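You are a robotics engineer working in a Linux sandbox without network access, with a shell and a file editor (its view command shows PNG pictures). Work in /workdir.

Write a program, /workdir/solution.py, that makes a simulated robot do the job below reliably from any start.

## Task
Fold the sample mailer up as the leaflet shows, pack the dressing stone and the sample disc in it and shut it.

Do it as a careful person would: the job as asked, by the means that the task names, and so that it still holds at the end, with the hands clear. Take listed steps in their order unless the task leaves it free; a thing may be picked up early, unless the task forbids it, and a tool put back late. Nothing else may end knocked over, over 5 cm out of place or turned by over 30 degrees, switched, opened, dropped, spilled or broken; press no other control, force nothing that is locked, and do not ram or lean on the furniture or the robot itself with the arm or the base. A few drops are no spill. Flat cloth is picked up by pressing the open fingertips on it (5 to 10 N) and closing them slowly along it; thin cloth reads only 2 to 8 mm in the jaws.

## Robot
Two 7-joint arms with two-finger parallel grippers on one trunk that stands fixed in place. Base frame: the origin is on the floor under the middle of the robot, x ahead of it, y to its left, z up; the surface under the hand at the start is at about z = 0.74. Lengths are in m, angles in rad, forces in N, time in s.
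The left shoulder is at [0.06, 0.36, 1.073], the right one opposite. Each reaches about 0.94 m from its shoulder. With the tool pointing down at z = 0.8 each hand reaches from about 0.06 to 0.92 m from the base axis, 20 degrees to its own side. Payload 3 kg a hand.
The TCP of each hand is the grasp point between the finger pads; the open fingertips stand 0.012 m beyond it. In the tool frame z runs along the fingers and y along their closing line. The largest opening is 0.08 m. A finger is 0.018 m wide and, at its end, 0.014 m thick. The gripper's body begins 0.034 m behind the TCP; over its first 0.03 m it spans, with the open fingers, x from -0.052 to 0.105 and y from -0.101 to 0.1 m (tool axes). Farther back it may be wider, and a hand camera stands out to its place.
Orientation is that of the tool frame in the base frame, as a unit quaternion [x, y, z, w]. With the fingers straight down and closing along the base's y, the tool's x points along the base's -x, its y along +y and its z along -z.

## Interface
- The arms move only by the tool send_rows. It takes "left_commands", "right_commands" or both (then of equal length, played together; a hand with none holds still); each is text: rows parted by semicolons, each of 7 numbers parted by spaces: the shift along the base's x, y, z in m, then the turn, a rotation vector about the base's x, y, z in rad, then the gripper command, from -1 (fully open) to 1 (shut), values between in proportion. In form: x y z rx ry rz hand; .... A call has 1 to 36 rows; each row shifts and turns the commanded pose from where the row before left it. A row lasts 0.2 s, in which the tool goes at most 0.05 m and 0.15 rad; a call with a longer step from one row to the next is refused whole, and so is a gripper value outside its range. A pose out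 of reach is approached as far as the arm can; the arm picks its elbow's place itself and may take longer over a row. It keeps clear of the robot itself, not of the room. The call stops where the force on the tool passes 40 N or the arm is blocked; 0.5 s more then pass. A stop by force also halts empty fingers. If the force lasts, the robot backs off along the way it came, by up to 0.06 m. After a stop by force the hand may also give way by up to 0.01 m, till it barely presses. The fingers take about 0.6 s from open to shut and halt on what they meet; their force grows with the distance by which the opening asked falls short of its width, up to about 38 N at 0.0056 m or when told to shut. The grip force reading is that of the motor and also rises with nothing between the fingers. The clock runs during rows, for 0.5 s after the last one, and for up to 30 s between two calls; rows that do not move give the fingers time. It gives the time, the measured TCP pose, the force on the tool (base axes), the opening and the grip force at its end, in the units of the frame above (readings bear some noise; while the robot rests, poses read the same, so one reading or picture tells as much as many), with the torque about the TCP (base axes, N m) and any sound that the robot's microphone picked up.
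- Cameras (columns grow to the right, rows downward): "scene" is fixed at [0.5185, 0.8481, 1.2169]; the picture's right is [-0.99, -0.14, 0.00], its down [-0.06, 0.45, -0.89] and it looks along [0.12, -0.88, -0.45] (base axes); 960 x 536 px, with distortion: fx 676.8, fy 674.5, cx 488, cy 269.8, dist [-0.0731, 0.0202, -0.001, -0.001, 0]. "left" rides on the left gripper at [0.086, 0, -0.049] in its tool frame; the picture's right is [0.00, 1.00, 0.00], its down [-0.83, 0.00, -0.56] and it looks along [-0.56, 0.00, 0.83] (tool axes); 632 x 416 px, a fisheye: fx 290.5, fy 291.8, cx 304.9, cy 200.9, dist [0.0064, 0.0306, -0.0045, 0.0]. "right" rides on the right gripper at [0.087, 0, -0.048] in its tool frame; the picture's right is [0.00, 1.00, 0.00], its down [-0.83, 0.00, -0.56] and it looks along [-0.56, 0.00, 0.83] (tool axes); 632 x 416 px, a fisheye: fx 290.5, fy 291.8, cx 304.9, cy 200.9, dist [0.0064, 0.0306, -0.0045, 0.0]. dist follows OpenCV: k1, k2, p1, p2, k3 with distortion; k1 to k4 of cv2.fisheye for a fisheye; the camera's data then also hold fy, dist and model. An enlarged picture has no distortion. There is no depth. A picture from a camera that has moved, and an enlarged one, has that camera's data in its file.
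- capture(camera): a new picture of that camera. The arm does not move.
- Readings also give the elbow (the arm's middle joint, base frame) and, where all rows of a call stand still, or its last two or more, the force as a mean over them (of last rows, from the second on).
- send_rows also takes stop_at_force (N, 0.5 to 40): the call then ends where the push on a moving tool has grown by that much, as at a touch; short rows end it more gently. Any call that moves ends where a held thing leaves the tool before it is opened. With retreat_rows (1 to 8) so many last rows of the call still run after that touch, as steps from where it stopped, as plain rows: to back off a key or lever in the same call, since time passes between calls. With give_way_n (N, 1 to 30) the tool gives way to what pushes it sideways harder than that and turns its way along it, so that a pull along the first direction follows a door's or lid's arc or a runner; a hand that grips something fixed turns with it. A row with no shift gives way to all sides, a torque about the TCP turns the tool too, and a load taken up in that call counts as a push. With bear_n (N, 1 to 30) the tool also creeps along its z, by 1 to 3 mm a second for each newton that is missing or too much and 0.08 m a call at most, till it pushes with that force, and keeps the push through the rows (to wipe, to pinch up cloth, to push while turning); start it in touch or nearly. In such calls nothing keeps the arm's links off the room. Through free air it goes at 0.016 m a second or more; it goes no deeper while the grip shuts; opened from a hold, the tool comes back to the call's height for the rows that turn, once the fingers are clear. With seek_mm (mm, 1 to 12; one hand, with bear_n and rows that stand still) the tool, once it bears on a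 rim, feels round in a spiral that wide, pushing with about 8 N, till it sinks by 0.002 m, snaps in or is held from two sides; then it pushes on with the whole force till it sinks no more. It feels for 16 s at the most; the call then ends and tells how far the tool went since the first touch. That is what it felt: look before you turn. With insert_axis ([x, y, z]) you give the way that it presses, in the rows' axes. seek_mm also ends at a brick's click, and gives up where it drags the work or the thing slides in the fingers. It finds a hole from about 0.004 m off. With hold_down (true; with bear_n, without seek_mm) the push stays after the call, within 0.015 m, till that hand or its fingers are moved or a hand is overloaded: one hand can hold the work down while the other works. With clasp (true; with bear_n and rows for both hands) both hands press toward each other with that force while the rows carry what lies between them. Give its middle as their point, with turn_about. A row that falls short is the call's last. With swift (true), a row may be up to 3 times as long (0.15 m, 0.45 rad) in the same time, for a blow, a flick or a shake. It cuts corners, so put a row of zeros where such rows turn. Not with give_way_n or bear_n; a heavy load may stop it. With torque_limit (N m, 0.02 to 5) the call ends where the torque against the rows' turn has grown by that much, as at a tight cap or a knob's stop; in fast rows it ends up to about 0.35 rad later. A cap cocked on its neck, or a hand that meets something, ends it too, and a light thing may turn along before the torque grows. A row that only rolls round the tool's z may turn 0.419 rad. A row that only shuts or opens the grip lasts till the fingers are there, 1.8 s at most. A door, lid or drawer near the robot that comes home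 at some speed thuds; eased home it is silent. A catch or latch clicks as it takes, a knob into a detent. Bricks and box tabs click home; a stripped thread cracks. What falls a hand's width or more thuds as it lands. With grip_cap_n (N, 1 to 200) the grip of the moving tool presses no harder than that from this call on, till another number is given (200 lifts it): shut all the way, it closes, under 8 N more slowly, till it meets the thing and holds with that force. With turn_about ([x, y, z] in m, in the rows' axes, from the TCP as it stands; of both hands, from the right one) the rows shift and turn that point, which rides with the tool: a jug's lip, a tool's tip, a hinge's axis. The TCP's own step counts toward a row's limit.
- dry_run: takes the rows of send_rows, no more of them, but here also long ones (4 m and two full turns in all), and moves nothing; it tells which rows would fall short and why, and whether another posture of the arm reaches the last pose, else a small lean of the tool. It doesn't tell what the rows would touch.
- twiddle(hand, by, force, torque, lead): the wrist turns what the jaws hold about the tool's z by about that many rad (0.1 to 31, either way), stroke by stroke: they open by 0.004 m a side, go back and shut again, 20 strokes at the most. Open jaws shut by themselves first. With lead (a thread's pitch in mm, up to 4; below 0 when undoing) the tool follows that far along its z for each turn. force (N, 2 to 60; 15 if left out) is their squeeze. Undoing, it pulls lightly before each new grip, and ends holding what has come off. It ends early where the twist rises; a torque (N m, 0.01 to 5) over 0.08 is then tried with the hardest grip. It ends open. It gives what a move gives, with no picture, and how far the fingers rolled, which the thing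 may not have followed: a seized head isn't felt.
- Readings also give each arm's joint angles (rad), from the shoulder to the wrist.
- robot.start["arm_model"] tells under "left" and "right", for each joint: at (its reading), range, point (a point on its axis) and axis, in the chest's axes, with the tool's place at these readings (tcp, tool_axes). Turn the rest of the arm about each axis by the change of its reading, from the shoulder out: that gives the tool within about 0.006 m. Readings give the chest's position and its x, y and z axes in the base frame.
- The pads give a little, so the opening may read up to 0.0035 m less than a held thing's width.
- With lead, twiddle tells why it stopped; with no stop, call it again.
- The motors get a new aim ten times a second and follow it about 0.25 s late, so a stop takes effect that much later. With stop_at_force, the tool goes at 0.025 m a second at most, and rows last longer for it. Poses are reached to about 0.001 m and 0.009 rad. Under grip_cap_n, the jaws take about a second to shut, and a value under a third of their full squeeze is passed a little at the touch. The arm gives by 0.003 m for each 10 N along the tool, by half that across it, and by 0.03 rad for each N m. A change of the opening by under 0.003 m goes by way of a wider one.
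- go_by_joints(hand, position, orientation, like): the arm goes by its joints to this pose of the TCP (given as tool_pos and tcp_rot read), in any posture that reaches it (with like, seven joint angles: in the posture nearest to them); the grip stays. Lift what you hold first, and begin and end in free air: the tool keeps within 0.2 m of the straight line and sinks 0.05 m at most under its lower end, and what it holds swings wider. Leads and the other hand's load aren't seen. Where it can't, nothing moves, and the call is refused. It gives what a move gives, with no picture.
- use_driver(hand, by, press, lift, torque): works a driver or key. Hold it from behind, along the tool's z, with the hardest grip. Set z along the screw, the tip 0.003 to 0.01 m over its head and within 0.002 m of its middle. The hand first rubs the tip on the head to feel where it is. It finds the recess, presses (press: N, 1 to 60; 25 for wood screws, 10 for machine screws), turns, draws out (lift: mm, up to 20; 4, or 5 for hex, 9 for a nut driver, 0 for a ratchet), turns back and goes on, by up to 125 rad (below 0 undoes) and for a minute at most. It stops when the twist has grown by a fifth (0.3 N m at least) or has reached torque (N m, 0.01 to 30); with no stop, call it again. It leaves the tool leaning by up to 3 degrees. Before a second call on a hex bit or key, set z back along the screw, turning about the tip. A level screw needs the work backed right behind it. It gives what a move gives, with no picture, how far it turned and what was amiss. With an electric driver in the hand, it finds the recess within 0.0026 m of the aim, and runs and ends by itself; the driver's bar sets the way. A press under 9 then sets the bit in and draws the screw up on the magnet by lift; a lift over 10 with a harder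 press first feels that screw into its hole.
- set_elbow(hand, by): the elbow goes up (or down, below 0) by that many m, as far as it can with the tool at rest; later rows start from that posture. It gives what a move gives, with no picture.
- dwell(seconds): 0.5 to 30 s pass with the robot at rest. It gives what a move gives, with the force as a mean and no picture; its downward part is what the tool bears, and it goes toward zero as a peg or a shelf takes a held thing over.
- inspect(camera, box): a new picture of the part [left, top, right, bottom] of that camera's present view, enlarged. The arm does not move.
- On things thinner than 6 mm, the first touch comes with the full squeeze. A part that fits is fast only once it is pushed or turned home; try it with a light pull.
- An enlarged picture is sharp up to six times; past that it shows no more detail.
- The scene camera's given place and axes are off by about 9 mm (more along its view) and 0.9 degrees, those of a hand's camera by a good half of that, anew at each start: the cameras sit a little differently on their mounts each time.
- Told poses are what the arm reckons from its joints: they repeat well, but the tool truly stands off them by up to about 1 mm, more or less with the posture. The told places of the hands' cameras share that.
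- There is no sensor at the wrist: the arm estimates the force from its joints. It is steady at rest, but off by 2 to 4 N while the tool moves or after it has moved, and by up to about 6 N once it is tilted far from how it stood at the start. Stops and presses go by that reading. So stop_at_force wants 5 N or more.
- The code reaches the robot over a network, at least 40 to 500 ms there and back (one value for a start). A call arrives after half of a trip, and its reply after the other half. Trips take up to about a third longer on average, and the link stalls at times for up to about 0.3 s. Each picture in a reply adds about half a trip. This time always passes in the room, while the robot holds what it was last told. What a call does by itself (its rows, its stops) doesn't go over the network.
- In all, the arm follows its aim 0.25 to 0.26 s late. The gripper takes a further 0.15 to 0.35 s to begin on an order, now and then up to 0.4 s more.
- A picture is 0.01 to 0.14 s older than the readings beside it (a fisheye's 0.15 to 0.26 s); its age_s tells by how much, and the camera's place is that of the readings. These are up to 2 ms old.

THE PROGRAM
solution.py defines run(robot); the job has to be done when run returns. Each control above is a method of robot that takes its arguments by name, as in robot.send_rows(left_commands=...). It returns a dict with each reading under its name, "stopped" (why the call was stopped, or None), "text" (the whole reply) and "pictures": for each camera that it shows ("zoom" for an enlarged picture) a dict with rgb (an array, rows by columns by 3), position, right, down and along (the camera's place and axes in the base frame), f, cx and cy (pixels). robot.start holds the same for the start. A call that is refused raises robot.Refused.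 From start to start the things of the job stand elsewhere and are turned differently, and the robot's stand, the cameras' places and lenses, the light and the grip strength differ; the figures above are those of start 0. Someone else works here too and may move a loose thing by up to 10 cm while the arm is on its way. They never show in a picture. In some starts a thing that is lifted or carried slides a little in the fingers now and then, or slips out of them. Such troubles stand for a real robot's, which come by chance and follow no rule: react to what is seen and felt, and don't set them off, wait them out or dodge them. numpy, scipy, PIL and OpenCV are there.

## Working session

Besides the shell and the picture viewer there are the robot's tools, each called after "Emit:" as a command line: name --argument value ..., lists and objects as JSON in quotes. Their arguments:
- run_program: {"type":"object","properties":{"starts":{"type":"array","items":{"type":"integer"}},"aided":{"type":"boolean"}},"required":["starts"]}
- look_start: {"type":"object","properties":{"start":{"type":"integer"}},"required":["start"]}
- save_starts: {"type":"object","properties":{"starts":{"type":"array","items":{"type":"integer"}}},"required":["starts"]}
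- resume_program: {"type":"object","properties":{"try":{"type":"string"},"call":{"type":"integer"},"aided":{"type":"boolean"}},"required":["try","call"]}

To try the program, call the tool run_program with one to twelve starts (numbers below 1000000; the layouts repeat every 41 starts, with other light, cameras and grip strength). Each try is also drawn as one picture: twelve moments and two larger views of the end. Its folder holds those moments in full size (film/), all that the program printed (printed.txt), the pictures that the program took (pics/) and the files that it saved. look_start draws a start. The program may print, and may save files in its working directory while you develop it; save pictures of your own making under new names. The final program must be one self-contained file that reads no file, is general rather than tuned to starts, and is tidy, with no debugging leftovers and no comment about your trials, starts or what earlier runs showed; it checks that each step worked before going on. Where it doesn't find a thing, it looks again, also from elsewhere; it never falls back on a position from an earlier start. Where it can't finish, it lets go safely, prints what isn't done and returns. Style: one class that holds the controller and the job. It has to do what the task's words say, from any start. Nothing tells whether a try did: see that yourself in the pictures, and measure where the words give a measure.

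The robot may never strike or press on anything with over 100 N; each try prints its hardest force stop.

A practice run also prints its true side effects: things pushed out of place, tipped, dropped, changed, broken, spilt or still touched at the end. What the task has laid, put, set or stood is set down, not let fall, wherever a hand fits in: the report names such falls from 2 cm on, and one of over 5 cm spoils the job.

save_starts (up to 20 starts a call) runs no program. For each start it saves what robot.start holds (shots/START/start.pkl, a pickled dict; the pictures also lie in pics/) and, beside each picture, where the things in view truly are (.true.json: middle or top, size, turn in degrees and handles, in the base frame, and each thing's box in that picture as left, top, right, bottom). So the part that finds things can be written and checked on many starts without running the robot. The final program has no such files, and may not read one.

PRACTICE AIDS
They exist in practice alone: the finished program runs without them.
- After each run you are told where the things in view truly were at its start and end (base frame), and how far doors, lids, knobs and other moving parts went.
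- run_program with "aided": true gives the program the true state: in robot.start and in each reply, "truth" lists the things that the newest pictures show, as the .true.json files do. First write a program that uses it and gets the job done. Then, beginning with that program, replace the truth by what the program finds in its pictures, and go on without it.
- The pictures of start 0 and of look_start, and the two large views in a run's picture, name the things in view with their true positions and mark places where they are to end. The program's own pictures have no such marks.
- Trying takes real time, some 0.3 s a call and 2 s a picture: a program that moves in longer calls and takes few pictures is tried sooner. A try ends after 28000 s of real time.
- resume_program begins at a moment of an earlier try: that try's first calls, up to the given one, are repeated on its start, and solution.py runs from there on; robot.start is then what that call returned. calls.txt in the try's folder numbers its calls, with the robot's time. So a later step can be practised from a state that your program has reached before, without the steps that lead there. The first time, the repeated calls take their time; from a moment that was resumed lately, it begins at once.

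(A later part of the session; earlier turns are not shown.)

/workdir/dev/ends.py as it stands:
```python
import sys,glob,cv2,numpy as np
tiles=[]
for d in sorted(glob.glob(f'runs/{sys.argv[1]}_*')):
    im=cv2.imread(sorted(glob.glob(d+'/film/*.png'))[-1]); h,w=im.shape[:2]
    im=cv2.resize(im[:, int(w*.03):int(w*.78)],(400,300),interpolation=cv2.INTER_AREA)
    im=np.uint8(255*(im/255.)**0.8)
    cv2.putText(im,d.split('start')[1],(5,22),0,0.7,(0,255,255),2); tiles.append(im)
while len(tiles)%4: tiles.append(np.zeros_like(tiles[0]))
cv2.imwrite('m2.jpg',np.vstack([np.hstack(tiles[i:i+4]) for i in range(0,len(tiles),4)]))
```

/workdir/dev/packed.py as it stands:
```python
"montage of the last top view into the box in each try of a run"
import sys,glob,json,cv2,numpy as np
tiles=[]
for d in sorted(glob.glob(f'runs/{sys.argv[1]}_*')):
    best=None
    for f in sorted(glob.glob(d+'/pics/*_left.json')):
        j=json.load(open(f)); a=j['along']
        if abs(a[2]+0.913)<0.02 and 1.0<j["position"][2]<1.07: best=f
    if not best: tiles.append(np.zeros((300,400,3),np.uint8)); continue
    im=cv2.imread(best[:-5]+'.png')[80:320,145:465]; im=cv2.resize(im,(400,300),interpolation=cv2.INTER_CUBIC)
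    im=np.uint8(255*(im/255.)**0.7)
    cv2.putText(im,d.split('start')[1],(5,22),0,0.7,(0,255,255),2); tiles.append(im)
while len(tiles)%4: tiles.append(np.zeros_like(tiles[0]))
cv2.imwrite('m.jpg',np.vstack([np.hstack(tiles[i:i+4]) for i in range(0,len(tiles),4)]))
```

Emit:
run_program --starts '[207,208,209,210,211,212,213,214,215,216,217,218]'

```text
start 207: the program ran to its end; ended at 1016 s after 456 calls; force stops 0; side effects: none; picture: runs/090_start207/film.png
truly, at the start (base frame, m): sample mailer middle [0.559, 0.039, 0.741], turned -107.0 degrees; dressing stone middle [0.581, -0.271, 0.748], turned 101.0 degrees; sample mailer inside top [0.563, 0.037, 0.743], turned -107.0 degrees; sample disc middle [0.604, 0.355, 0.748], turned 100.0 degrees; sample mailer left front ear middle [0.514, 0.172, 0.741], turned to -0.0 degrees (shut 90.0, open 0.0); sample mailer left outer wall middle [0.596, 0.157, 0.741], turned to -0.0 degrees (shut 90.0, open 0.0); sample mailer left wall top middle [0.606, 0.189, 0.741], turned to 0.0 degrees (shut 90.0, open 0.0); sample mailer left inner wall middle [0.616, 0.221, 0.741], turned to 0.0 degrees (shut 90.0, open 0.0); sample mailer front wall middle [0.478, 0.064, 0.741], turned to 0.0 degrees (shut 90.0, open 0.0); sample mailer right lid wing middle [0.687, -0.111, 0.741], turned to 0.0 degrees (shut 90.0, open 0.0); sample mailer right back ear middle [0.604, -0.095, 0.741], turned to 0.0 degrees (shut 90.0, open 0.0); sample mailer left back ear middle [0.672, 0.122, 0.741], turned to 0.0 degrees (shut 90.0, open 0.0); sample mailer right inner wall middle [0.501, -0.144, 0.741], turned to 0.0 degrees (shut 90.0, open 0.0); sample mailer right wall top middle [0.511, -0.112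, 0.741], turned to 0.0 degrees (shut 90.0, open 0.0); sample mailer right outer wall middle [0.522, -0.08, 0.741], turned to -0.0 degrees (shut 90.0, open 0.0); sample mailer right front ear middle [0.445, -0.045, 0.741], turned to -0.0 degrees (shut 90.0, open 0.0)
truly, at the end (base frame, m): sample mailer right wall top middle [0.555, -0.091, 0.803], turned to 80.8 degrees (shut 90.0, open 0.0); sample mailer left wall top middle [0.559, 0.089, 0.803], turned to 81.5 degrees (shut 90.0, open 0.0); sample mailer right outer wall middle [0.555, -0.094, 0.772], turned to 89.6 degrees (shut 90.0, open 0.0); sample mailer left outer wall middle [0.559, 0.093, 0.772], turned to 89.6 degrees (shut 90.0, open 0.0); sample mailer right inner wall middle [0.555, -0.087, 0.774], turned to 98.4 degrees (shut 90.0, open 0.0); sample mailer left inner wall middle [0.559, 0.086, 0.774], turned to 97.8 degrees (shut 90.0, open 0.0); sample mailer lid middle [0.557, -0.001, 0.8], turned to 91.1 degrees (shut 90.0, open 0.0); sample mailer front wall middle [0.503, 0.001, 0.772], turned to 89.1 degrees (shut 90.0, open 0.0); sample mailer tuck flap middle [0.506, 0.0, 0.771], turned to 88.5 degrees (shut 90.0, open 0.0); sample mailer back wall middle [0.61, -0.002, 0.772], turned to 91.3 degrees (shut 90.0, open 0.0)
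truly, parts that move: sample mailer left front ear turns from 90 (shut) to 0 (open) degrees: -0 at the start, -25.2 to 160.4 on the way, 89.5 at the end; sample mailer left outer wall turns from 90 (shut) to 0 (open) degrees: -0 at the start, -0 to 90.6 on the way, 89.6 at the end; sample mailer left wall top turns from 90 (shut) to 0 (open) degrees: 0 at the start, 0 to 92.3 on the way, 81.5 at the end; sample mailer left inner wall turns from 90 (shut) to 0 (open) degrees: 0 at the start, -1.6 to 110.4 on the way, 97.8 at the end; sample mailer front wall turns from 90 (shut) to 0 (open) degrees: 0 at the start, -2.4 to 147.2 on the way, 89.1 at the end; sample mailer right lid wing turns from 90 (shut) to 0 (open) degrees: 0 at the start, 0 to 162.5 on the way, 95.1 at the end; sample mailer right back ear turns from 90 (shut) to 0 (open) degrees: 0 at the start, -29.3 to 158.4 on the way, 89.5 at the end; sample mailer left back ear turns from 90 (shut) to 0 (open) degrees: 0 at the start, -29.3 to 160.1 on the way, 89.5 at the end
The mailer is folded, packed and shut.

start 208: the program ran to its end; ended at 1042 s after 471 calls; force stops 0; side effects: none; picture: runs/090_start208/film.png
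truly, at the start (base frame, m): sample mailer middle [0.611, -0.01, 0.741], turned 66.0 degrees; dressing stone middle [0.499, -0.341, 0.748], turned -94.0 degrees; sample mailer inside top [0.607, -0.008, 0.743], turned 66.0 degrees; sample disc middle [0.49, 0.344, 0.748], turned -67.0 degrees; sample mailer left inner wall middle [0.534, -0.185, 0.741], turned to 0.0 degrees (shut 90.0, open 0.0); sample mailer left wall top middle [0.548, -0.155, 0.741], turned to 0.0 degrees (shut 90.0, open 0.0); sample mailer right back ear middle [0.58, 0.127, 0.741], turned to 0.0 degrees (shut 90.0, open 0.0); sample mailer right lid wing middle [0.499, 0.153, 0.741], turned to 0.0 degrees (shut 90.0, open 0.0); sample mailer left outer wall middle [0.561, -0.124, 0.741], turned to -0.0 degrees (shut 90.0, open 0.0); sample mailer left front ear middle [0.641, -0.147, 0.741], turned to -0.0 degrees (shut 90.0, open 0.0); sample mailer right wall top middle [0.674, 0.135, 0.741], turned to 0.0 degrees (shut 90.0, open 0.0); sample mailer right inner wall middle [0.687, 0.165, 0.741], turned to 0.0 degrees (shut 90.0, open 0.0); sample mailer right outer wall middle [0.66, 0.104, 0.741], turned to -0.0 degrees (shut 90.0, open 0.0); sample mailer left back ear middle [0.489, -0.081, 0.741], turned to 0.0 degrees (shut 90.0, open 0.0); sample mailer back wall middle [0.533, 0.024, 0.741], turned to -0.0 degrees (shut 90.0, open 0.0); sample mailer lid middle [0.457, 0.057, 0.741], turned to -0.0 degrees (shut 90.0, open 0.0)
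truly, at the end (base frame, m): sample mailer left wall top middle [0.506, 0.097, 0.803], turned to 81.0 degrees (shut 90.0, open 0.0); sample mailer right wall top middle [0.507, -0.084, 0.803], turned to 81.0 degrees (shut 90.0, open 0.0); sample mailer left outer wall middle [0.506, 0.1, 0.772], turned to 89.6 degrees (shut 90.0, open 0.0); sample mailer left lid wing middle [0.506, 0.087, 0.78], turned to 93.4 degrees (shut 90.0, open 0.0); sample mailer left inner wall middle [0.506, 0.093, 0.774], turned to 98.2 degrees (shut 90.0, open 0.0); sample mailer right outer wall middle [0.507, -0.087, 0.772], turned to 89.6 degrees (shut 90.0, open 0.0); sample mailer right lid wing middle [0.507, -0.074, 0.78], turned to 94.3 degrees (shut 90.0, open 0.0); sample mailer lid middle [0.507, 0.006, 0.802], turned to 89.3 degrees (shut 90.0, open 0.0); sample mailer tuck flap middle [0.455, 0.006, 0.774], turned to 90.3 degrees (shut 90.0, open 0.0); sample mailer front wall middle [0.452, 0.006, 0.772], turned to 89.1 degrees (shut 90.0, open 0.0)
truly, parts that move: sample mailer left inner wall turns from 90 (shut) to 0 (open) degrees: 0 at the start, -1.6 to 102.6 on the way, 98.2 at the end; sample mailer left wall top turns from 90 (shut) to 0 (open) degrees: 0 at the start, -0.3 to 91.9 on the way, 81 at the end; sample mailer right back ear turns from 90 (shut) to 0 (open) degrees: 0 at the start, -30.3 to 159.8 on the way, 89.5 at the end; sample mailer right lid wing turns from 90 (shut) to 0 (open) degrees: 0 at the start, 0 to 161 on the way, 94.3 at the end; sample mailer left outer wall turns from 90 (shut) to 0 (open) degrees: -0 at the start, -0.7 to 90.6 on the way, 89.6 at the end; sample mailer left front ear turns from 90 (shut) to 0 (open) degrees: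 -0 at the start, -26.6 to 160 on the way, 89.5 at the end; sample mailer right wall top turns from 90 (shut) to 0 (open) degrees: 0 at the start, 0 to 98.8 on the way, 81 at the end; sample mailer right inner wall turns from 90 (shut) to 0 (open) degrees: 0 at the start, 0 to 106.4 on the way, 98.3 at the end
Setback: stopped in row 3 (left hand): the held thing left the tool; the commanded pose is now the measured one
The mailer is folded, packed and shut.

start 209: the program ran to its end; ended at 946 s after 437 calls; force stops 0; side effects: none; picture: runs/090_start209/film.png
truly, at the start (base frame, m): sample mailer middle [0.663, 0.089, 0.741], turned -166.0 degrees; dressing stone middle [0.457, -0.33, 0.748], turned 134.0 degrees; sample mailer inside top [0.664, 0.085, 0.743], turned -166.0 degrees; sample disc middle [0.617, 0.286, 0.748], turned 53.0 degrees; sample mailer right lid wing middle [0.603, -0.099, 0.741], turned to 0.0 degrees (shut 90.0, open 0.0); sample mailer right back ear middle [0.573, -0.019, 0.741], turned to 0.0 degrees (shut 90.0, open 0.0); sample mailer right inner wall middle [0.478, 0.042, 0.741], turned to 0.0 degrees (shut 90.0, open 0.0); sample mailer right wall top middle [0.51, 0.05, 0.741], turned to 0.0 degrees (shut 90.0, open 0.0); sample mailer right front ear middle [0.532, 0.142, 0.741], turned to -0.0 degrees (shut 90.0, open 0.0); sample mailer right outer wall middle [0.543, 0.059, 0.741], turned to -0.0 degrees (shut 90.0, open 0.0); sample mailer lid middle [0.704, -0.073, 0.741], turned to -0.0 degrees (shut 90.0, open 0.0); sample mailer tuck flap middle [0.724, -0.15, 0.741], turned to -0.0 degrees (shut 90.0, open 0.0); sample mailer back wall middle [0.684, 0.007, 0.741], turned to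 -0.0 degrees (shut 90.0, open 0.0); sample mailer front wall middle [0.642, 0.171, 0.741], turned to 0.0 degrees (shut 90.0, open 0.0); sample mailer left lid wing middle [0.805, -0.048, 0.741], turned to 0.0 degrees (shut 90.0, open 0.0); sample mailer left front ear middle [0.753, 0.198, 0.741], turned to -0.0 degrees (shut 90.0, open 0.0)
truly, at the end (base frame, m): sample mailer right wall top middle [0.565, -0.094, 0.803], turned to 81.1 degrees (shut 90.0, open 0.0); sample mailer left wall top middle [0.565, 0.087, 0.803], turned to 82.8 degrees (shut 90.0, open 0.0); sample mailer right outer wall middle [0.565, -0.097, 0.772], turned to 89.6 degrees (shut 90.0, open 0.0); sample mailer right inner wall middle [0.565, -0.09, 0.774], turned to 98.2 degrees (shut 90.0, open 0.0); sample mailer left outer wall middle [0.565, 0.09, 0.772], turned to 89.6 degrees (shut 90.0, open 0.0); sample mailer left inner wall middle [0.565, 0.083, 0.773], turned to 96.5 degrees (shut 90.0, open 0.0); sample mailer lid middle [0.565, -0.004, 0.801], turned to 90.8 degrees (shut 90.0, open 0.0); sample mailer front wall middle [0.51, -0.004, 0.772], turned to 89.1 degrees (shut 90.0, open 0.0); sample mailer tuck flap middle [0.513, -0.004, 0.772], turned to 88.8 degrees (shut 90.0, open 0.0)
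truly, parts that move: sample mailer right lid wing turns from 90 (shut) to 0 (open) degrees: 0 at the start, 0 to 162.6 on the way, 95.2 at the end; sample mailer right back ear turns from 90 (shut) to 0 (open) degrees: 0 at the start, -28.3 to 157.8 on the way, 89.5 at the end; sample mailer right inner wall turns from 90 (shut) to 0 (open) degrees: 0 at the start, 0 to 106.6 on the way, 98.2 at the end; sample mailer right wall top turns from 90 (shut) to 0 (open) degrees: 0 at the start, -0.2 to 98.2 on the way, 81.1 at the end; sample mailer right front ear turns from 90 (shut) to 0 (open) degrees: -0 at the start, -24.5 to 160.2 on the way, 89.5 at the end; sample mailer right outer wall turns from 90 (shut) to 0 (open) degrees: -0 at the start, -0.6 to 90.5 on the way, 89.6 at the end; sample mailer lid turns from 90 (shut) to 0 (open) degrees: -0 at the start, -108.6 to 90.8 on the way, 90.8 at the end; sample mailer tuck flap turns from 90 (shut) to 0 (open) degrees: -0 at the start, -3.4 to 111.6 on the way, 88.8 at the end
The mailer is folded, packed and shut.

start 210: the program ran to its end; ended at 1006 s after 428 calls; force stops 0; side effects: none; picture: runs/090_start210/film.png
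truly, at the start (base frame, m): sample mailer middle [0.492, 0.005, 0.741], turned -78.0 degrees; dressing stone middle [0.567, -0.298, 0.748], turned -156.0 degrees; sample mailer inside top [0.496, 0.006, 0.743], turned -78.0 degrees; sample disc middle [0.462, 0.347, 0.748], turned 83.0 degrees; sample mailer right inner wall middle [0.53, -0.182, 0.741], turned to 0.0 degrees (shut 90.0, open 0.0); sample mailer right wall top middle [0.524, -0.149, 0.741], turned to 0.0 degrees (shut 90.0, open 0.0); sample mailer right outer wall middle [0.517, -0.116, 0.741], turned to -0.0 degrees (shut 90.0, open 0.0); sample mailer right back ear middle [0.596, -0.089, 0.741], turned to 0.0 degrees (shut 90.0, open 0.0); sample mailer left inner wall middle [0.453, 0.192, 0.741], turned to 0.0 degrees (shut 90.0, open 0.0); sample mailer left back ear middle [0.55, 0.133, 0.741], turned to 0.0 degrees (shut 90.0, open 0.0); sample mailer left wall top middle [0.46, 0.16, 0.741], turned to 0.0 degrees (shut 90.0, open 0.0); sample mailer left outer wall middle [0.467, 0.127, 0.741], turned to -0.0 degrees (shut 90.0, open 0.0); sample mailer left lid wing middle [0.635, 0.142, 0.741], turned to 0.0 degrees (shut 90.0, open 0.0); sample mailer right lid wing middle [0.677, -0.063, 0.741], turned to 0.0 degrees (shut 90.0, open 0.0); sample mailer right front ear middle [0.433, -0.123, 0.741], turned to -0.0 degrees (shut 90.0, open 0.0); sample mailer left front ear middle [0.387, 0.1, 0.741], turned to -0.0 degrees (shut 90.0, open 0.0)
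truly, at the end (base frame, m): sample mailer left wall top middle [0.494, 0.091, 0.803], turned to 81.3 degrees (shut 90.0, open 0.0); sample mailer right wall top middle [0.491, -0.09, 0.803], turned to 81.4 degrees (shut 90.0, open 0.0); sample mailer left outer wall middle [0.494, 0.094, 0.772], turned to 89.6 degrees (shut 90.0, open 0.0); sample mailer right outer wall middle [0.491, -0.093, 0.772], turned to 89.6 degrees (shut 90.0, open 0.0); sample mailer left inner wall middle [0.494, 0.087, 0.774], turned to 98.0 degrees (shut 90.0, open 0.0); sample mailer right inner wall middle [0.491, -0.086, 0.774], turned to 97.9 degrees (shut 90.0, open 0.0); sample mailer lid middle [0.493, 0.001, 0.801], turned to 90.3 degrees (shut 90.0, open 0.0); sample mailer tuck flap middle [0.441, 0.002, 0.773], turned to 89.4 degrees (shut 90.0, open 0.0); sample mailer front wall middle [0.438, 0.002, 0.772], turned to 89.1 degrees (shut 90.0, open 0.0)
truly, parts that move: sample mailer right inner wall turns from 90 (shut) to 0 (open) degrees: 0 at the start, -0.5 to 102.2 on the way, 97.9 at the end; sample mailer right wall top turns from 90 (shut) to 0 (open) degrees: 0 at the start, -0.7 to 97.7 on the way, 81.4 at the end; sample mailer right outer wall turns from 90 (shut) to 0 (open) degrees: -0 at the start, -0 to 90.5 on the way, 89.6 at the end; sample mailer right back ear turns from 90 (shut) to 0 (open) degrees: 0 at the start, -28.8 to 158.7 on the way, 89.5 at the end; sample mailer left inner wall turns from 90 (shut) to 0 (open) degrees: 0 at the start, 0 to 102.1 on the way, 98 at the end; sample mailer left back ear turns from 90 (shut) to 0 (open) degrees: 0 at the start, -28.8 to 160.1 on the way, 89.5 at the end; sample mailer left wall top turns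 from 90 (shut) to 0 (open) degrees: 0 at the start, -0.5 to 96.5 on the way, 81.3 at the end; sample mailer left outer wall turns from 90 (shut) to 0 (open) degrees: -0 at the start, -0.9 to 90.6 on the way, 89.6 at the end
The mailer is folded, packed and shut.

start 211: the program ran to its end; ended at 939 s after 434 calls; force stops 0; side effects: none; picture: runs/090_start211/film.png
truly, at the start (base frame, m): sample mailer middle [0.533, -0.096, 0.741], turned -40.0 degrees; dressing stone middle [0.612, -0.399, 0.748], turned -99.0 degrees; sample mailer inside top [0.535, -0.093, 0.743], turned -40.0 degrees; sample disc middle [0.456, 0.161, 0.748], turned 41.0 degrees; sample mailer right front ear middle [0.567, -0.233, 0.741], turned to -0.0 degrees (shut 90.0, open 0.0); sample mailer front wall middle [0.479, -0.161, 0.741], turned to 0.0 degrees (shut 90.0, open 0.0); sample mailer left inner wall middle [0.386, 0.026, 0.741], turned to 0.0 degrees (shut 90.0, open 0.0); sample mailer left wall top middle [0.412, 0.005, 0.741], turned to 0.0 degrees (shut 90.0, open 0.0); sample mailer left outer wall middle [0.438, -0.017, 0.741], turned to -0.0 degrees (shut 90.0, open 0.0); sample mailer right outer wall middle [0.628, -0.176, 0.741], turned to -0.0 degrees (shut 90.0, open 0.0); sample mailer left back ear middle [0.499, 0.04, 0.741], turned to 0.0 degrees (shut 90.0, open 0.0); sample mailer right wall top middle [0.654, -0.198, 0.741], turned to 0.0 degrees (shut 90.0, open 0.0); sample mailer right inner wall middle [0.679, -0.219, 0.741], turned to 0.0 degrees (shut 90.0, open 0.0); sample mailer left front ear middle [0.392, -0.087, 0.741], turned to -0.0 degrees (shut 90.0, open 0.0); sample mailer left lid wing middle [0.56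, 0.099, 0.741], turned to 0.0 degrees (shut 90.0, open 0.0); sample mailer back wall middle [0.587, -0.031, 0.741], turned to -0.0 degrees (shut 90.0, open 0.0)
truly, at the end (base frame, m): sample mailer right wall top middle [0.495, -0.09, 0.803], turned to 87.5 degrees (shut 90.0, open 0.0); sample mailer left wall top middle [0.499, 0.09, 0.803], turned to 84.7 degrees (shut 90.0, open 0.0); sample mailer right outer wall middle [0.495, -0.094, 0.772], turned to 89.5 degrees (shut 90.0, open 0.0); sample mailer left outer wall middle [0.499, 0.093, 0.772], turned to 89.6 degrees (shut 90.0, open 0.0); sample mailer right lid wing middle [0.496, -0.08, 0.78], turned to 95.3 degrees (shut 90.0, open 0.0); sample mailer left lid wing middle [0.499, 0.08, 0.78], turned to 93.7 degrees (shut 90.0, open 0.0); sample mailer right inner wall middle [0.496, -0.086, 0.773], turned to 91.9 degrees (shut 90.0, open 0.0); sample mailer left inner wall middle [0.499, 0.086, 0.773], turned to 94.6 degrees (shut 90.0, open 0.0); sample mailer lid middle [0.497, 0.0, 0.802], turned to 89.4 degrees (shut 90.0, open 0.0); sample mailer back wall middle [0.551, -0.001, 0.772], turned to 91.2 degrees (shut 90.0, open 0.0); sample mailer tuck flap middle [0.446, 0.001, 0.774], turned to 90.2 degrees (shut 90.0, open 0.0); sample mailer front wall middle [0.443, 0.001, 0.772], turned to 89.1 degrees (shut 90.0, open 0.0)
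truly, parts that move: sample mailer right front ear turns from 90 (shut) to 0 (open) degrees: -0 at the start, -27.3 to 161.8 on the way, 89.5 at the end; sample mailer front wall turns from 90 (shut) to 0 (open) degrees: 0 at the start, -3.6 to 147.8 on the way, 89.1 at the end; sample mailer left inner wall turns from 90 (shut) to 0 (open) degrees: 0 at the start, 0 to 110 on the way, 94.6 at the end; sample mailer left wall top turns from 90 (shut) to 0 (open) degrees: 0 at the start, -0.5 to 97.8 on the way, 84.7 at the end; sample mailer left outer wall turns from 90 (shut) to 0 (open) degrees: -0 at the start, -0.8 to 90.5 on the way, 89.6 at the end; sample mailer right outer wall turns from 90 (shut) to 0 (open) degrees: -0 at the start, -0 to 90.5 on the way, 89.5 at the end; sample mailer left back ear turns from 90 (shut) to 0 (open) degrees: 0 at the start, -36.7 to 162 on the way, 89.5 at the end; sample mailer right wall top turns from 90 (shut) to 0 (open) degrees: 0 at the start, 0 to 97.9 on the way, 87.5 at the end
The mailer is folded, packed and shut.

start 212: the program ran to its end; ended at 1091 s after 491 calls; force stops 0; side effects: none; picture: runs/090_start212/film.png
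truly, at the start (base frame, m): sample mailer middle [0.535, -0.165, 0.741], turned 145.0 degrees; dressing stone middle [0.487, -0.532, 0.748], turned -69.0 degrees; sample mailer inside top [0.532, -0.169, 0.743], turned 145.0 degrees; sample disc middle [0.483, 0.114, 0.748], turned -43.0 degrees; sample mailer front wall middle [0.582, -0.096, 0.741], turned to 0.0 degrees (shut 90.0, open 0.0); sample mailer tuck flap middle [0.394, -0.368, 0.741], turned to -0.0 degrees (shut 90.0, open 0.0); sample mailer right front ear middle [0.488, -0.032, 0.741], turned to -0.0 degrees (shut 90.0, open 0.0); leaflet middle [0.909, -0.09, 0.873], turned -98.0 degrees; sample mailer lid middle [0.439, -0.303, 0.741], turned to -0.0 degrees (shut 90.0, open 0.0); sample mailer left front ear middle [0.675, -0.162, 0.741], turned to -0.0 degrees (shut 90.0, open 0.0); sample mailer left lid wing middle [0.525, -0.363, 0.741], turned to 0.0 degrees (shut 90.0, open 0.0); sample mailer right lid wing middle [0.353, -0.244, 0.741], turned to 0.0 degrees (shut 90.0, open 0.0); sample mailer back wall middle [0.486, -0.235, 0.741], turned to -0.0 degrees (shut 90.0, open 0.0); sample mailer right outer wall middle [0.433, -0.095, 0.741], turned to -0.0 degrees (shut 90.0, open 0.0); sample mailer right wall top middle [0.405, -0.075, 0.741], turned to 0.0 degrees (shut 90.0, open 0.0); sample mailer left back ear middle [0.581, -0.298, 0.741], turned to 0.0 degrees (shut 90.0, open 0.0)
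truly, at the end (base frame, m): sample mailer middle [0.514, -0.006, 0.741], turned -91.0 degrees; sample mailer right wall top middle [0.512, -0.096, 0.803], turned to 85.4 degrees (shut 90.0, open 0.0); sample mailer left wall top middle [0.515, 0.084, 0.803], turned to 84.0 degrees (shut 90.0, open 0.0); sample mailer right outer wall middle [0.512, -0.099, 0.772], turned to 89.6 degrees (shut 90.0, open 0.0); sample mailer right inner wall middle [0.512, -0.092, 0.773], turned to 93.9 degrees (shut 90.0, open 0.0); sample mailer right lid wing middle [0.513, -0.086, 0.778], turned to 94.2 degrees (shut 90.0, open 0.0); sample mailer left outer wall middle [0.515, 0.088, 0.772], turned to 89.6 degrees (shut 90.0, open 0.0); sample mailer left inner wall middle [0.515, 0.08, 0.773], turned to 95.3 degrees (shut 90.0, open 0.0); sample mailer lid middle [0.514, -0.006, 0.801], turned to 90.6 degrees (shut 90.0, open 0.0); sample mailer tuck flap middle [0.462, -0.005, 0.772], turned to 89.0 degrees (shut 90.0, open 0.0); sample mailer front wall middle [0.459, -0.005, 0.772], turned to 89.1 degrees (shut 90.0, open 0.0)
truly, parts that move: sample mailer front wall turns from 90 (shut) to 0 (open) degrees: 0 at the start, -3.7 to 148.2 on the way, 89.1 at the end; sample mailer tuck flap turns from 90 (shut) to 0 (open) degrees: -0 at the start, -0.6 to 110.6 on the way, 89 at the end; sample mailer right front ear turns from 90 (shut) to 0 (open) degrees: -0 at the start, -27.8 to 158.3 on the way, 89.5 at the end; sample mailer lid turns from 90 (shut) to 0 (open) degrees: -0 at the start, -110 to 90.6 on the way, 90.6 at the end; sample mailer left front ear turns from 90 (shut) to 0 (open) degrees: -0 at the start, -27.8 to 160.9 on the way, 89.5 at the end; sample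 mailer left lid wing turns from 90 (shut) to 0 (open) degrees: 0 at the start, 0 to 163.2 on the way, 95.7 at the end; sample mailer right lid wing turns from 90 (shut) to 0 (open) degrees: 0 at the start, 0 to 161.1 on the way, 94.2 at the end; sample mailer back wall turns from 90 (shut) to 0 (open) degrees: -0 at the start, -0 to 148.7 on the way, 91.3 at the end
Setback: stopped in row 12 (left hand): the held thing left the tool; the commanded pose is now the measured one
Setback: stopped in row 13 (left hand): the held thing left the tool; the commanded pose is now the measured one
The mailer is folded, packed and shut.

start 213: the program ran to its end; ended at 988 s after 434 calls; force stops 0; side effects: none; picture: runs/090_start213/film.png
truly, at the start (base frame, m): sample mailer middle [0.488, -0.017, 0.741], turned -130.0 degrees; dressing stone middle [0.443, -0.324, 0.748], turned -114.0 degrees; sample mailer inside top [0.491, -0.019, 0.743], turned -130.0 degrees; sample disc middle [0.355, 0.366, 0.748], turned -69.0 degrees; sample mailer right lid wing middle [0.55, -0.205, 0.741], turned to 0.0 degrees (shut 90.0, open 0.0); sample mailer tuck flap middle [0.677, -0.175, 0.741], turned to -0.0 degrees (shut 90.0, open 0.0); sample mailer lid middle [0.616, -0.124, 0.741], turned to -0.0 degrees (shut 90.0, open 0.0); sample mailer right back ear middle [0.479, -0.157, 0.741], turned to 0.0 degrees (shut 90.0, open 0.0); sample mailer left front ear middle [0.497, 0.124, 0.741], turned to -0.0 degrees (shut 90.0, open 0.0); sample mailer left inner wall middle [0.61, 0.13, 0.741], turned to 0.0 degrees (shut 90.0, open 0.0); sample mailer back wall middle [0.553, -0.071, 0.741], turned to -0.0 degrees (shut 90.0, open 0.0);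 sample mailer left wall top middle [0.589, 0.104, 0.741], turned to 0.0 degrees (shut 90.0, open 0.0); sample mailer left outer wall middle [0.567, 0.078, 0.741], turned to -0.0 degrees (shut 90.0, open 0.0); sample mailer left lid wing middle [0.683, -0.044, 0.741], turned to 0.0 degrees (shut 90.0, open 0.0); sample mailer right outer wall middle [0.408, -0.112, 0.741], turned to -0.0 degrees (shut 90.0, open 0.0); sample mailer front wall middle [0.423, 0.037, 0.741], turned to 0.0 degrees (shut 90.0, open 0.0)
truly, at the end (base frame, m): sample mailer right wall top middle [0.533, -0.092, 0.803], turned to 83.5 degrees (shut 90.0, open 0.0); sample mailer left wall top middle [0.537, 0.088, 0.803], turned to 83.5 degrees (shut 90.0, open 0.0); sample mailer right outer wall middle [0.533, -0.095, 0.772], turned to 89.6 degrees (shut 90.0, open 0.0); sample mailer left outer wall middle [0.537, 0.092, 0.772], turned to 89.6 degrees (shut 90.0, open 0.0); sample mailer right lid wing middle [0.534, -0.082, 0.779], turned to 93.9 degrees (shut 90.0, open 0.0); sample mailer right inner wall middle [0.533, -0.088, 0.773], turned to 95.8 degrees (shut 90.0, open 0.0); sample mailer left inner wall middle [0.537, 0.085, 0.773], turned to 95.8 degrees (shut 90.0, open 0.0); sample mailer lid middle [0.536, -0.002, 0.802], turned to 90.4 degrees (shut 90.0, open 0.0); sample mailer tuck flap middle [0.484, 0.0, 0.773], turned to 89.2 degrees (shut 90.0, open 0.0); sample mailer front wall middle [0.481, 0.0, 0.772], turned to 89.7 degrees (shut 90.0, open 0.0)
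truly, parts that move: sample mailer right lid wing turns from 90 (shut) to 0 (open) degrees: 0 at the start, 0 to 160.1 on the way, 93.9 at the end; sample mailer tuck flap turns from 90 (shut) to 0 (open) degrees: -0 at the start, -0 to 111.7 on the way, 89.2 at the end; sample mailer lid turns from 90 (shut) to 0 (open) degrees: -0 at the start, -108.2 to 90.4 on the way, 90.4 at the end; sample mailer right back ear turns from 90 (shut) to 0 (open) degrees: 0 at the start, -29.1 to 158.3 on the way, 89.5 at the end; sample mailer left front ear turns from 90 (shut) to 0 (open) degrees: -0 at the start, -26.7 to 159.9 on the way, 89.5 at the end; sample mailer left inner wall turns from 90 (shut) to 0 (open) degrees: 0 at the start, 0 to 111.1 on the way, 95.8 at the end; sample mailer back wall turns from 90 (shut) to 0 (open) degrees: -0 at the start, -0 to 148.5 on the way, 90.7 at the end; sample mailer left wall top turns from 90 (shut) to 0 (open) degrees: 0 at the start, 0 to 95.5 on the way, 83.5 at the end
The mailer is folded, packed and shut.

start 214: the program ran to its end; ended at 902 s after 427 calls; force stops 0; side effects: none; picture: runs/090_start214/film.png
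truly, at the start (base frame, m): sample mailer middle [0.69, -0.08, 0.741], turned 136.0 degrees; dressing stone middle [0.554, -0.455, 0.748], turned 103.0 degrees; sample mailer inside top [0.687, -0.083, 0.743], turned 136.0 degrees; sample disc middle [0.675, 0.206, 0.748], turned 87.0 degrees; sample mailer left lid wing middle [0.649, -0.273, 0.741], turned to 0.0 degrees (shut 90.0, open 0.0); sample mailer tuck flap middle [0.519, -0.258, 0.741], turned to -0.0 degrees (shut 90.0, open 0.0); sample mailer lid middle [0.574, -0.2, 0.741], turned to -0.0 degrees (shut 90.0, open 0.0); sample mailer right inner wall middle [0.552, 0.053, 0.741], turned to 0.0 degrees (shut 90.0, open 0.0); sample mailer right wall top middle [0.576, 0.03, 0.741], turned to 0.0 degrees (shut 90.0, open 0.0); sample mailer right front ear middle [0.666, 0.059, 0.741], turned to -0.0 degrees (shut 90.0, open 0.0); sample mailer left back ear middle [0.714, -0.218, 0.741], turned to 0.0 degrees (shut 90.0, open 0.0); sample mailer right outer wall middle [0.601, 0.006, 0.741], turned to -0.0 degrees (shut 90.0, open 0.0); sample mailer back wall middle [0.631, -0.141, 0.741], turned to -0.0 degrees (shut 90.0, open 0.0); sample mailer right back ear middle [0.55, -0.061, 0.741], turned to 0.0 degrees (shut 90.0, open 0.0); sample mailer right lid wing middle [0.498, -0.128, 0.741], turned to 0.0 degrees (shut 90.0, open 0.0); sample mailer left outer wall middle [0.779, -0.166, 0.741], turned to -0.0 degrees (shut 90.0, open 0.0)
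truly, at the end (base frame, m): sample mailer middle [0.564, 0.0, 0.741], turned -89.0 degrees; sample mailer left wall top middle [0.563, 0.091, 0.803], turned to 81.8 degrees (shut 90.0, open 0.0); sample mailer right wall top middle [0.564, -0.09, 0.803], turned to 83.2 degrees (shut 90.0, open 0.0); sample mailer left outer wall middle [0.563, 0.094, 0.772], turned to 89.6 degrees (shut 90.0, open 0.0); sample mailer right outer wall middle [0.564, -0.093, 0.772], turned to 89.6 degrees (shut 90.0, open 0.0); sample mailer left inner wall middle [0.563, 0.087, 0.773], turned to 97.5 degrees (shut 90.0, open 0.0); sample mailer right inner wall middle [0.564, -0.086, 0.773], turned to 96.1 degrees (shut 90.0, open 0.0); sample mailer lid middle [0.564, 0.0, 0.801], turned to 90.2 degrees (shut 90.0, open 0.0); sample mailer tuck flap middle [0.512, 0.0, 0.773], turned to 89.4 degrees (shut 90.0, open 0.0); sample mailer front wall middle [0.509, 0.0, 0.772], turned to 89.1 degrees (shut 90.0, open 0.0)
truly, parts that move: sample mailer left lid wing turns from 90 (shut) to 0 (open) degrees: 0 at the start, 0 to 160.6 on the way, 93.8 at the end; sample mailer tuck flap turns from 90 (shut) to 0 (open) degrees: -0 at the start, -0.1 to 112.1 on the way, 89.4 at the end; sample mailer lid turns from 90 (shut) to 0 (open) degrees: -0 at the start, -108.3 to 90.2 on the way, 90.2 at the end; sample mailer right inner wall turns from 90 (shut) to 0 (open) degrees: 0 at the start, 0 to 111.7 on the way, 96.1 at the end; sample mailer right wall top turns from 90 (shut) to 0 (open) degrees: 0 at the start, -0.3 to 99 on the way, 83.2 at the end; sample mailer right front ear turns from 90 (shut) to 0 (open) degrees: -0 at the start, -24.5 to 160.6 on the way, 89.5 at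 the end; sample mailer left back ear turns from 90 (shut) to 0 (open) degrees: 0 at the start, -29.1 to 159.7 on the way, 89.5 at the end; sample mailer right outer wall turns from 90 (shut) to 0 (open) degrees: -0 at the start, -0.7 to 90.5 on the way, 89.6 at the end
The mailer is folded, packed and shut.

start 215: the program ran to its end; ended at 1054 s after 435 calls; force stops 0; side effects: none; picture: runs/090_start215/film.png
truly, at the start (base frame, m): sample mailer middle [0.522, -0.028, 0.741], turned -64.0 degrees; dressing stone middle [0.429, -0.31, 0.748], turned -151.0 degrees; sample mailer inside top [0.526, -0.026, 0.743], turned -64.0 degrees; sample disc middle [0.737, 0.26, 0.748], turned -10.0 degrees; sample mailer right inner wall middle [0.606, -0.2, 0.741], turned to 0.0 degrees (shut 90.0, open 0.0); sample mailer right wall top middle [0.591, -0.17, 0.741], turned to 0.0 degrees (shut 90.0, open 0.0); sample mailer right outer wall middle [0.576, -0.14, 0.741], turned to -0.0 degrees (shut 90.0, open 0.0); sample mailer right front ear middle [0.497, -0.167, 0.741], turned to -0.0 degrees (shut 90.0, open 0.0); sample mailer left lid wing middle [0.628, 0.139, 0.741], turned to 0.0 degrees (shut 90.0, open 0.0); sample mailer right back ear middle [0.647, -0.094, 0.741], turned to 0.0 degrees (shut 90.0, open 0.0); sample mailer left back ear middle [0.547, 0.111, 0.741], turned to 0.0 degrees (shut 90.0, open 0.0); sample mailer left inner wall middle [0.439, 0.144, 0.741], turned to 0.0 degrees (shut 90.0, open 0.0); sample mailer left wall top middle [0.453, 0.114, 0.741], turned to 0.0 degrees (shut 90.0, open 0.0); sample mailer lid middle [0.673, 0.045, 0.741], turned to -0.0 degrees (shut 90.0, open 0.0); sample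 mailer tuck flap middle [0.744, 0.08, 0.741], turned to -0.0 degrees (shut 90.0, open 0.0); sample mailer left outer wall middle [0.468, 0.083, 0.741], turned to -0.0 degrees (shut 90.0, open 0.0)
truly, at the end (base frame, m): sample mailer right wall top middle [0.509, -0.09, 0.803], turned to 81.0 degrees (shut 90.0, open 0.0); sample mailer left wall top middle [0.514, 0.09, 0.803], turned to 85.5 degrees (shut 90.0, open 0.0); sample mailer right outer wall middle [0.509, -0.094, 0.772], turned to 89.6 degrees (shut 90.0, open 0.0); sample mailer left outer wall middle [0.514, 0.093, 0.772], turned to 89.6 degrees (shut 90.0, open 0.0); sample mailer right inner wall middle [0.509, -0.087, 0.774], turned to 98.3 degrees (shut 90.0, open 0.0); sample mailer left lid wing middle [0.514, 0.08, 0.779], turned to 94.3 degrees (shut 90.0, open 0.0); sample mailer left inner wall middle [0.514, 0.086, 0.773], turned to 93.8 degrees (shut 90.0, open 0.0); sample mailer lid middle [0.512, 0.0, 0.801], turned to 90.1 degrees (shut 90.0, open 0.0); sample mailer tuck flap middle [0.46, 0.001, 0.773], turned to 89.5 degrees (shut 90.0, open 0.0); sample mailer front wall middle [0.457, 0.001, 0.772], turned to 89.1 degrees (shut 90.0, open 0.0); sample mailer back wall middle [0.565, -0.002, 0.772], turned to 91.3 degrees (shut 90.0, open 0.0)
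truly, parts that move: sample mailer right inner wall turns from 90 (shut) to 0 (open) degrees: 0 at the start, 0 to 100.9 on the way, 98.3 at the end; sample mailer right wall top turns from 90 (shut) to 0 (open) degrees: 0 at the start, 0 to 98.8 on the way, 81 at the end; sample mailer right outer wall turns from 90 (shut) to 0 (open) degrees: -0 at the start, -0 to 90.5 on the way, 89.6 at the end; sample mailer right front ear turns from 90 (shut) to 0 (open) degrees: -0 at the start, -27.8 to 159.7 on the way, 89.5 at the end; sample mailer left lid wing turns from 90 (shut) to 0 (open) degrees: 0 at the start, 0 to 162.7 on the way, 94.3 at the end; sample mailer right back ear turns from 90 (shut) to 0 (open) degrees: 0 at the start, -36.6 to 161.6 on the way, 89.5 at the end; sample mailer left back ear turns from 90 (shut) to 0 (open) degrees: 0 at the start, -36.6 to 160.6 on the way, 89.5 at the end; sample mailer left inner wall turns from 90 (shut) to 0 (open) degrees: 0 at the start, 0 to 110 on the way, 93.8 at the end
The mailer is folded, packed and shut.

start 216: the program ran to its end; ended at 1134 s after 506 calls; force stops 0; side effects: none; picture: runs/090_start216/film.png
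truly, at the start (base frame, m): sample mailer middle [0.643, -0.161, 0.741], turned -28.0 degrees; dressing stone middle [0.536, -0.387, 0.748], turned -155.0 degrees; sample mailer inside top [0.645, -0.157, 0.743], turned -28.0 degrees; sample disc middle [0.773, 0.209, 0.748], turned 150.0 degrees; sample mailer left inner wall middle [0.475, -0.071, 0.741], turned to 0.0 degrees (shut 90.0, open 0.0); sample mailer left back ear middle [0.582, -0.034, 0.741], turned to 0.0 degrees (shut 90.0, open 0.0); sample mailer left lid wing middle [0.63, 0.036, 0.741], turned to 0.0 degrees (shut 90.0, open 0.0); sample mailer left wall top middle [0.504, -0.087, 0.741], turned to 0.0 degrees (shut 90.0, open 0.0); sample mailer left outer wall middle [0.534, -0.103, 0.741], turned to -0.0 degrees (shut 90.0, open 0.0); sample mailer front wall middle [0.604, -0.235, 0.741], turned to 0.0 degrees (shut 90.0, open 0.0); sample mailer left front ear middle [0.504, -0.181, 0.741], turned to -0.0 degrees (shut 90.0, open 0.0); sample mailer back wall middle [0.683, -0.086, 0.741], turned to -0.0 degrees (shut 90.0, open 0.0); sample mailer lid middle [0.722, -0.013, 0.741], turned to -0.0 degrees (shut 90.0, open 0.0); sample mailer right front ear middle [0.705, -0.288, 0.741], turned to -0.0 degrees (shut 90.0, open 0.0); sample mailer tuck flap middle [0.759, 0.057, 0.741], turned to -0.0 degrees (shut 90.0, open 0.0); sample mailer right outer wall middle [0.753, -0.219, 0.741], turned to -0.0 degrees (shut 90.0, open 0.0)
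truly, at the end (base frame, m): sample mailer left wall top middle [0.558, 0.128, 0.803], turned to 86.9 degrees (shut 90.0, open 0.0); sample mailer left outer wall middle [0.558, 0.131, 0.772], turned to 89.6 degrees (shut 90.0, open 0.0); sample mailer left lid wing middle [0.559, 0.117, 0.779], turned to 95.8 degrees (shut 90.0, open 0.0); sample mailer left inner wall middle [0.558, 0.124, 0.773], turned to 92.4 degrees (shut 90.0, open 0.0); sample mailer right wall top middle [0.552, -0.052, 0.803], turned to 88.0 degrees (shut 90.0, open 0.0); sample mailer lid middle [0.556, 0.038, 0.801], turned to 90.6 degrees (shut 90.0, open 0.0); sample mailer right outer wall middle [0.552, -0.056, 0.772], turned to 89.5 degrees (shut 90.0, open 0.0); sample mailer right inner wall middle [0.553, -0.049, 0.773], turned to 91.4 degrees (shut 90.0, open 0.0); sample mailer tuck flap middle [0.504, 0.039, 0.772], turned to 89.0 degrees (shut 90.0, open 0.0); sample mailer front wall middle [0.501, 0.04, 0.772], turned to 89.1 degrees (shut 90.0, open 0.0); sample mailer back wall middle [0.609, 0.036, 0.772], turned to 91.2 degrees (shut 90.0, open 0.0)
truly, parts that move: sample mailer left inner wall turns from 90 (shut) to 0 (open) degrees: 0 at the start, 0 to 112.3 on the way, 92.4 at the end; sample mailer left back ear turns from 90 (shut) to 0 (open) degrees: 0 at the start, -27.8 to 159.7 on the way, 89.5 at the end; sample mailer left lid wing turns from 90 (shut) to 0 (open) degrees: 0 at the start, 0 to 163.7 on the way, 95.8 at the end; sample mailer left wall top turns from 90 (shut) to 0 (open) degrees: 0 at the start, -0.2 to 94.6 on the way, 86.9 at the end; sample mailer left outer wall turns from 90 (shut) to 0 (open) degrees: -0 at the start, -0.5 to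 90.6 on the way, 89.6 at the end; sample mailer front wall turns from 90 (shut) to 0 (open) degrees: 0 at the start, -5.9 to 146.7 on the way, 89.1 at the end; sample mailer left front ear turns from 90 (shut) to 0 (open) degrees: -0 at the start, -23.8 to 158.8 on the way, 89.5 at the end; sample mailer back wall turns from 90 (shut) to 0 (open) degrees: -0 at the start, -0 to 148.1 on the way, 91.2 at the end
Setback: stopped in row 26 (right hand): the held thing left the tool; the commanded pose is now the measured one
Setback: stopped in row 11 (right hand): the held thing left the tool; the commanded pose is now the measured one
The mailer is folded, packed and shut.

start 217: the program ran to its end; ended at 1014 s after 422 calls; force stops 0; side effects: none; picture: runs/090_start217/film.png
truly, at the start (base frame, m): sample mailer middle [0.526, -0.114, 0.741], turned -122.0 degrees; dressing stone middle [0.632, -0.434, 0.748], turned -21.0 degrees; sample mailer inside top [0.529, -0.116, 0.743], turned -122.0 degrees; sample disc middle [0.64, 0.261, 0.748], turned -80.0 degrees; sample mailer left front ear middle [0.515, 0.027, 0.741], turned to -0.0 degrees (shut 90.0, open 0.0); sample mailer left inner wall middle [0.626, 0.049, 0.741], turned to 0.0 degrees (shut 90.0, open 0.0); sample mailer left wall top middle [0.609, 0.02, 0.741], turned to 0.0 degrees (shut 90.0, open 0.0); sample mailer right inner wall middle [0.425, -0.276, 0.741], turned to 0.0 degrees (shut 90.0, open 0.0); sample mailer right back ear middle [0.536, -0.254, 0.741], turned to 0.0 degrees (shut 90.0, open 0.0); sample mailer left outer wall middle [0.591, -0.008, 0.741], turned to -0.0 degrees (shut 90.0, open 0.0); sample mailer right wall top middle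 [0.443, -0.248, 0.741], turned to 0.0 degrees (shut 90.0, open 0.0); sample mailer right lid wing middle [0.613, -0.291, 0.741], turned to 0.0 degrees (shut 90.0, open 0.0); sample mailer right outer wall middle [0.46, -0.219, 0.741], turned to -0.0 degrees (shut 90.0, open 0.0); sample mailer front wall middle [0.454, -0.07, 0.741], turned to 0.0 degrees (shut 90.0, open 0.0); sample mailer left back ear middle [0.656, -0.061, 0.741], turned to 0.0 degrees (shut 90.0, open 0.0); sample mailer right front ear middle [0.395, -0.167, 0.741], turned to -0.0 degrees (shut 90.0, open 0.0)
truly, at the end (base frame, m): sample mailer middle [0.554, 0.0, 0.741], turned -91.0 degrees; sample mailer left wall top middle [0.555, 0.09, 0.803], turned to 85.5 degrees (shut 90.0, open 0.0); sample mailer right wall top middle [0.552, -0.09, 0.803], turned to 82.6 degrees (shut 90.0, open 0.0); sample mailer left outer wall middle [0.555, 0.094, 0.772], turned to 89.6 degrees (shut 90.0, open 0.0); sample mailer right outer wall middle [0.552, -0.093, 0.772], turned to 89.6 degrees (shut 90.0, open 0.0); sample mailer left lid wing middle [0.555, 0.08, 0.78], turned to 96.0 degrees (shut 90.0, open 0.0); sample mailer right lid wing middle [0.553, -0.08, 0.78], turned to 95.0 degrees (shut 90.0, open 0.0); sample mailer right inner wall middle [0.552, -0.086, 0.773], turned to 96.6 degrees (shut 90.0, open 0.0); sample mailer lid middle [0.554, 0.0, 0.802], turned to 89.5 degrees (shut 90.0, open 0.0); sample mailer tuck flap middle [0.502, 0.001, 0.774], turned to 90.2 degrees (shut 90.0, open 0.0); sample mailer front wall middle [0.499, 0.001, 0.772], turned to 89.1 degrees (shut 90.0, open 0.0); sample mailer back wall middle [0.607, -0.001, 0.772], turned to 91.3 degrees (shut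 90.0, open 0.0)
truly, parts that move: sample mailer left front ear turns from 90 (shut) to 0 (open) degrees: -0 at the start, -27 to 159.1 on the way, 89.5 at the end; sample mailer left inner wall turns from 90 (shut) to 0 (open) degrees: 0 at the start, 0 to 110.2 on the way, 93.8 at the end; sample mailer left wall top turns from 90 (shut) to 0 (open) degrees: 0 at the start, 0 to 95.3 on the way, 85.5 at the end; sample mailer right inner wall turns from 90 (shut) to 0 (open) degrees: 0 at the start, 0 to 111.9 on the way, 96.6 at the end; sample mailer right back ear turns from 90 (shut) to 0 (open) degrees: 0 at the start, -31.3 to 160.6 on the way, 89.5 at the end; sample mailer left outer wall turns from 90 (shut) to 0 (open) degrees: -0 at the start, -0 to 90.6 on the way, 89.6 at the end; sample mailer right wall top turns from 90 (shut) to 0 (open) degrees: 0 at the start, -0.5 to 96.5 on the way, 82.6 at the end; sample mailer right lid wing turns from 90 (shut) to 0 (open) degrees: 0 at the start, 0 to 162 on the way, 95 at the end
The mailer is folded, packed and shut.

start 218: the program ran to its end; ended at 1026 s after 431 calls; force stops 0; side effects: none; picture: runs/090_start218/film.png
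truly, at the start (base frame, m): sample mailer middle [0.63, -0.123, 0.741], turned -29.0 degrees; dressing stone middle [0.6, -0.431, 0.748], turned -21.0 degrees; sample mailer inside top [0.632, -0.119, 0.743], turned -29.0 degrees; sample disc middle [0.575, 0.126, 0.748], turned -160.0 degrees; sample mailer left inner wall middle [0.462, -0.031, 0.741], turned to 0.0 degrees (shut 90.0, open 0.0); sample mailer left back ear middle [0.57, 0.005, 0.741], turned to 0.0 degrees (shut 90.0, open 0.0); sample mailer left wall top middle [0.492, -0.047, 0.741], turned to 0.0 degrees (shut 90.0, open 0.0); sample mailer left outer wall middle [0.521, -0.063, 0.741], turned to -0.0 degrees (shut 90.0, open 0.0); sample mailer left lid wing middle [0.619, 0.075, 0.741], turned to 0.0 degrees (shut 90.0, open 0.0); sample mailer front wall middle [0.59, -0.196, 0.741], turned to 0.0 degrees (shut 90.0, open 0.0); sample mailer left front ear middle [0.491, -0.141, 0.741], turned to -0.0 degrees (shut 90.0, open 0.0); sample mailer right front ear middle [0.69, -0.25, 0.741], turned to -0.0 degrees (shut 90.0, open 0.0); sample mailer back wall middle [0.671, -0.048, 0.741], turned to -0.0 degrees (shut 90.0, open 0.0); sample mailer lid middle [0.71, 0.024, 0.741], turned to -0.0 degrees (shut 90.0, open 0.0); sample mailer tuck flap middle [0.748, 0.094, 0.741], turned to -0.0 degrees (shut 90.0, open 0.0); sample mailer right outer wall middle [0.739, -0.182, 0.741], turned to -0.0 degrees (shut 90.0, open 0.0)
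truly, at the end (base frame, m): sample mailer right wall top middle [0.561, -0.091, 0.803], turned to 81.8 degrees (shut 90.0, open 0.0); sample mailer left wall top middle [0.565, 0.089, 0.803], turned to 81.0 degrees (shut 90.0, open 0.0); sample mailer right outer wall middle [0.561, -0.095, 0.772], turned to 89.6 degrees (shut 90.0, open 0.0); sample mailer left outer wall middle [0.566, 0.092, 0.772], turned to 89.6 degrees (shut 90.0, open 0.0); sample mailer right inner wall middle [0.561, -0.088, 0.774], turned to 97.5 degrees (shut 90.0, open 0.0); sample mailer left inner wall middle [0.565, 0.085, 0.774], turned to 98.2 degrees (shut 90.0, open 0.0); sample mailer lid middle [0.563, -0.001, 0.801], turned to 90.9 degrees (shut 90.0, open 0.0); sample mailer front wall middle [0.509, 0.0, 0.772], turned to 89.2 degrees (shut 90.0, open 0.0); sample mailer tuck flap middle [0.512, 0.0, 0.772], turned to 88.7 degrees (shut 90.0, open 0.0); sample mailer back wall middle [0.616, -0.003, 0.772], turned to 91.2 degrees (shut 90.0, open 0.0)
truly, parts that move: sample mailer left inner wall turns from 90 (shut) to 0 (open) degrees: 0 at the start, 0 to 103 on the way, 98.2 at the end; sample mailer left back ear turns from 90 (shut) to 0 (open) degrees: 0 at the start, -28.4 to 160.3 on the way, 89.5 at the end; sample mailer left wall top turns from 90 (shut) to 0 (open) degrees: 0 at the start, -0.3 to 94.8 on the way, 81 at the end; sample mailer left outer wall turns from 90 (shut) to 0 (open) degrees: -0 at the start, -0.7 to 90.6 on the way, 89.6 at the end; sample mailer left lid wing turns from 90 (shut) to 0 (open) degrees: 0 at the start, 0 to 162.3 on the way, 95.1 at the end; sample mailer front wall turns from 90 (shut) to 0 (open) degrees: 0 at the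 start, -3.7 to 147.1 on the way, 89.2 at the end; sample mailer left front ear turns from 90 (shut) to 0 (open) degrees: -0 at the start, -25 to 160.3 on the way, 89.5 at the end; sample mailer right front ear turns from 90 (shut) to 0 (open) degrees: -0 at the start, -25 to 160.7 on the way, 89.5 at the end
The mailer is folded, packed and shut.
```

```bash
cd /workdir; for r in runs/090*; do echo "$r: $(cut -c1-110 $r/printed.txt | tr '\n' '|')"; done; python3 dev/packed.py 090; python3 dev/ends.py 090
```

```text
runs/090_start207: The mailer is folded, packed and shut.|
runs/090_start208: Setback: stopped in row 3 (left hand): the held thing left the tool; the commanded pose is now the measured on|The mailer is folded, packed and shut.|
runs/090_start209: The mailer is folded, packed and shut.|
runs/090_start210: The mailer is folded, packed and shut.|
runs/090_start211: The mailer is folded, packed and shut.|
runs/090_start212: Setback: stopped in row 12 (left hand): the held thing left the tool; the commanded pose is now the measured o|Setback: stopped in row 13 (left hand): the held thing left the tool; the commanded pose is now the measured o|The mailer is folded, packed and shut.|
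runs/090_start213: The mailer is folded, packed and shut.|
runs/090_start214: The mailer is folded, packed and shut.|
runs/090_start215: The mailer is folded, packed and shut.|
runs/090_start216: Setback: stopped in row 26 (right hand): the held thing left the tool; the commanded pose is now the measured |Setback: stopped in row 11 (right hand): the held thing left the tool; the commanded pose is now the measured |The mailer is folded, packed and shut.|
runs/090_start217: The mailer is folded, packed and shut.|
runs/090_start218: The mailer is folded, packed and shut.|
```

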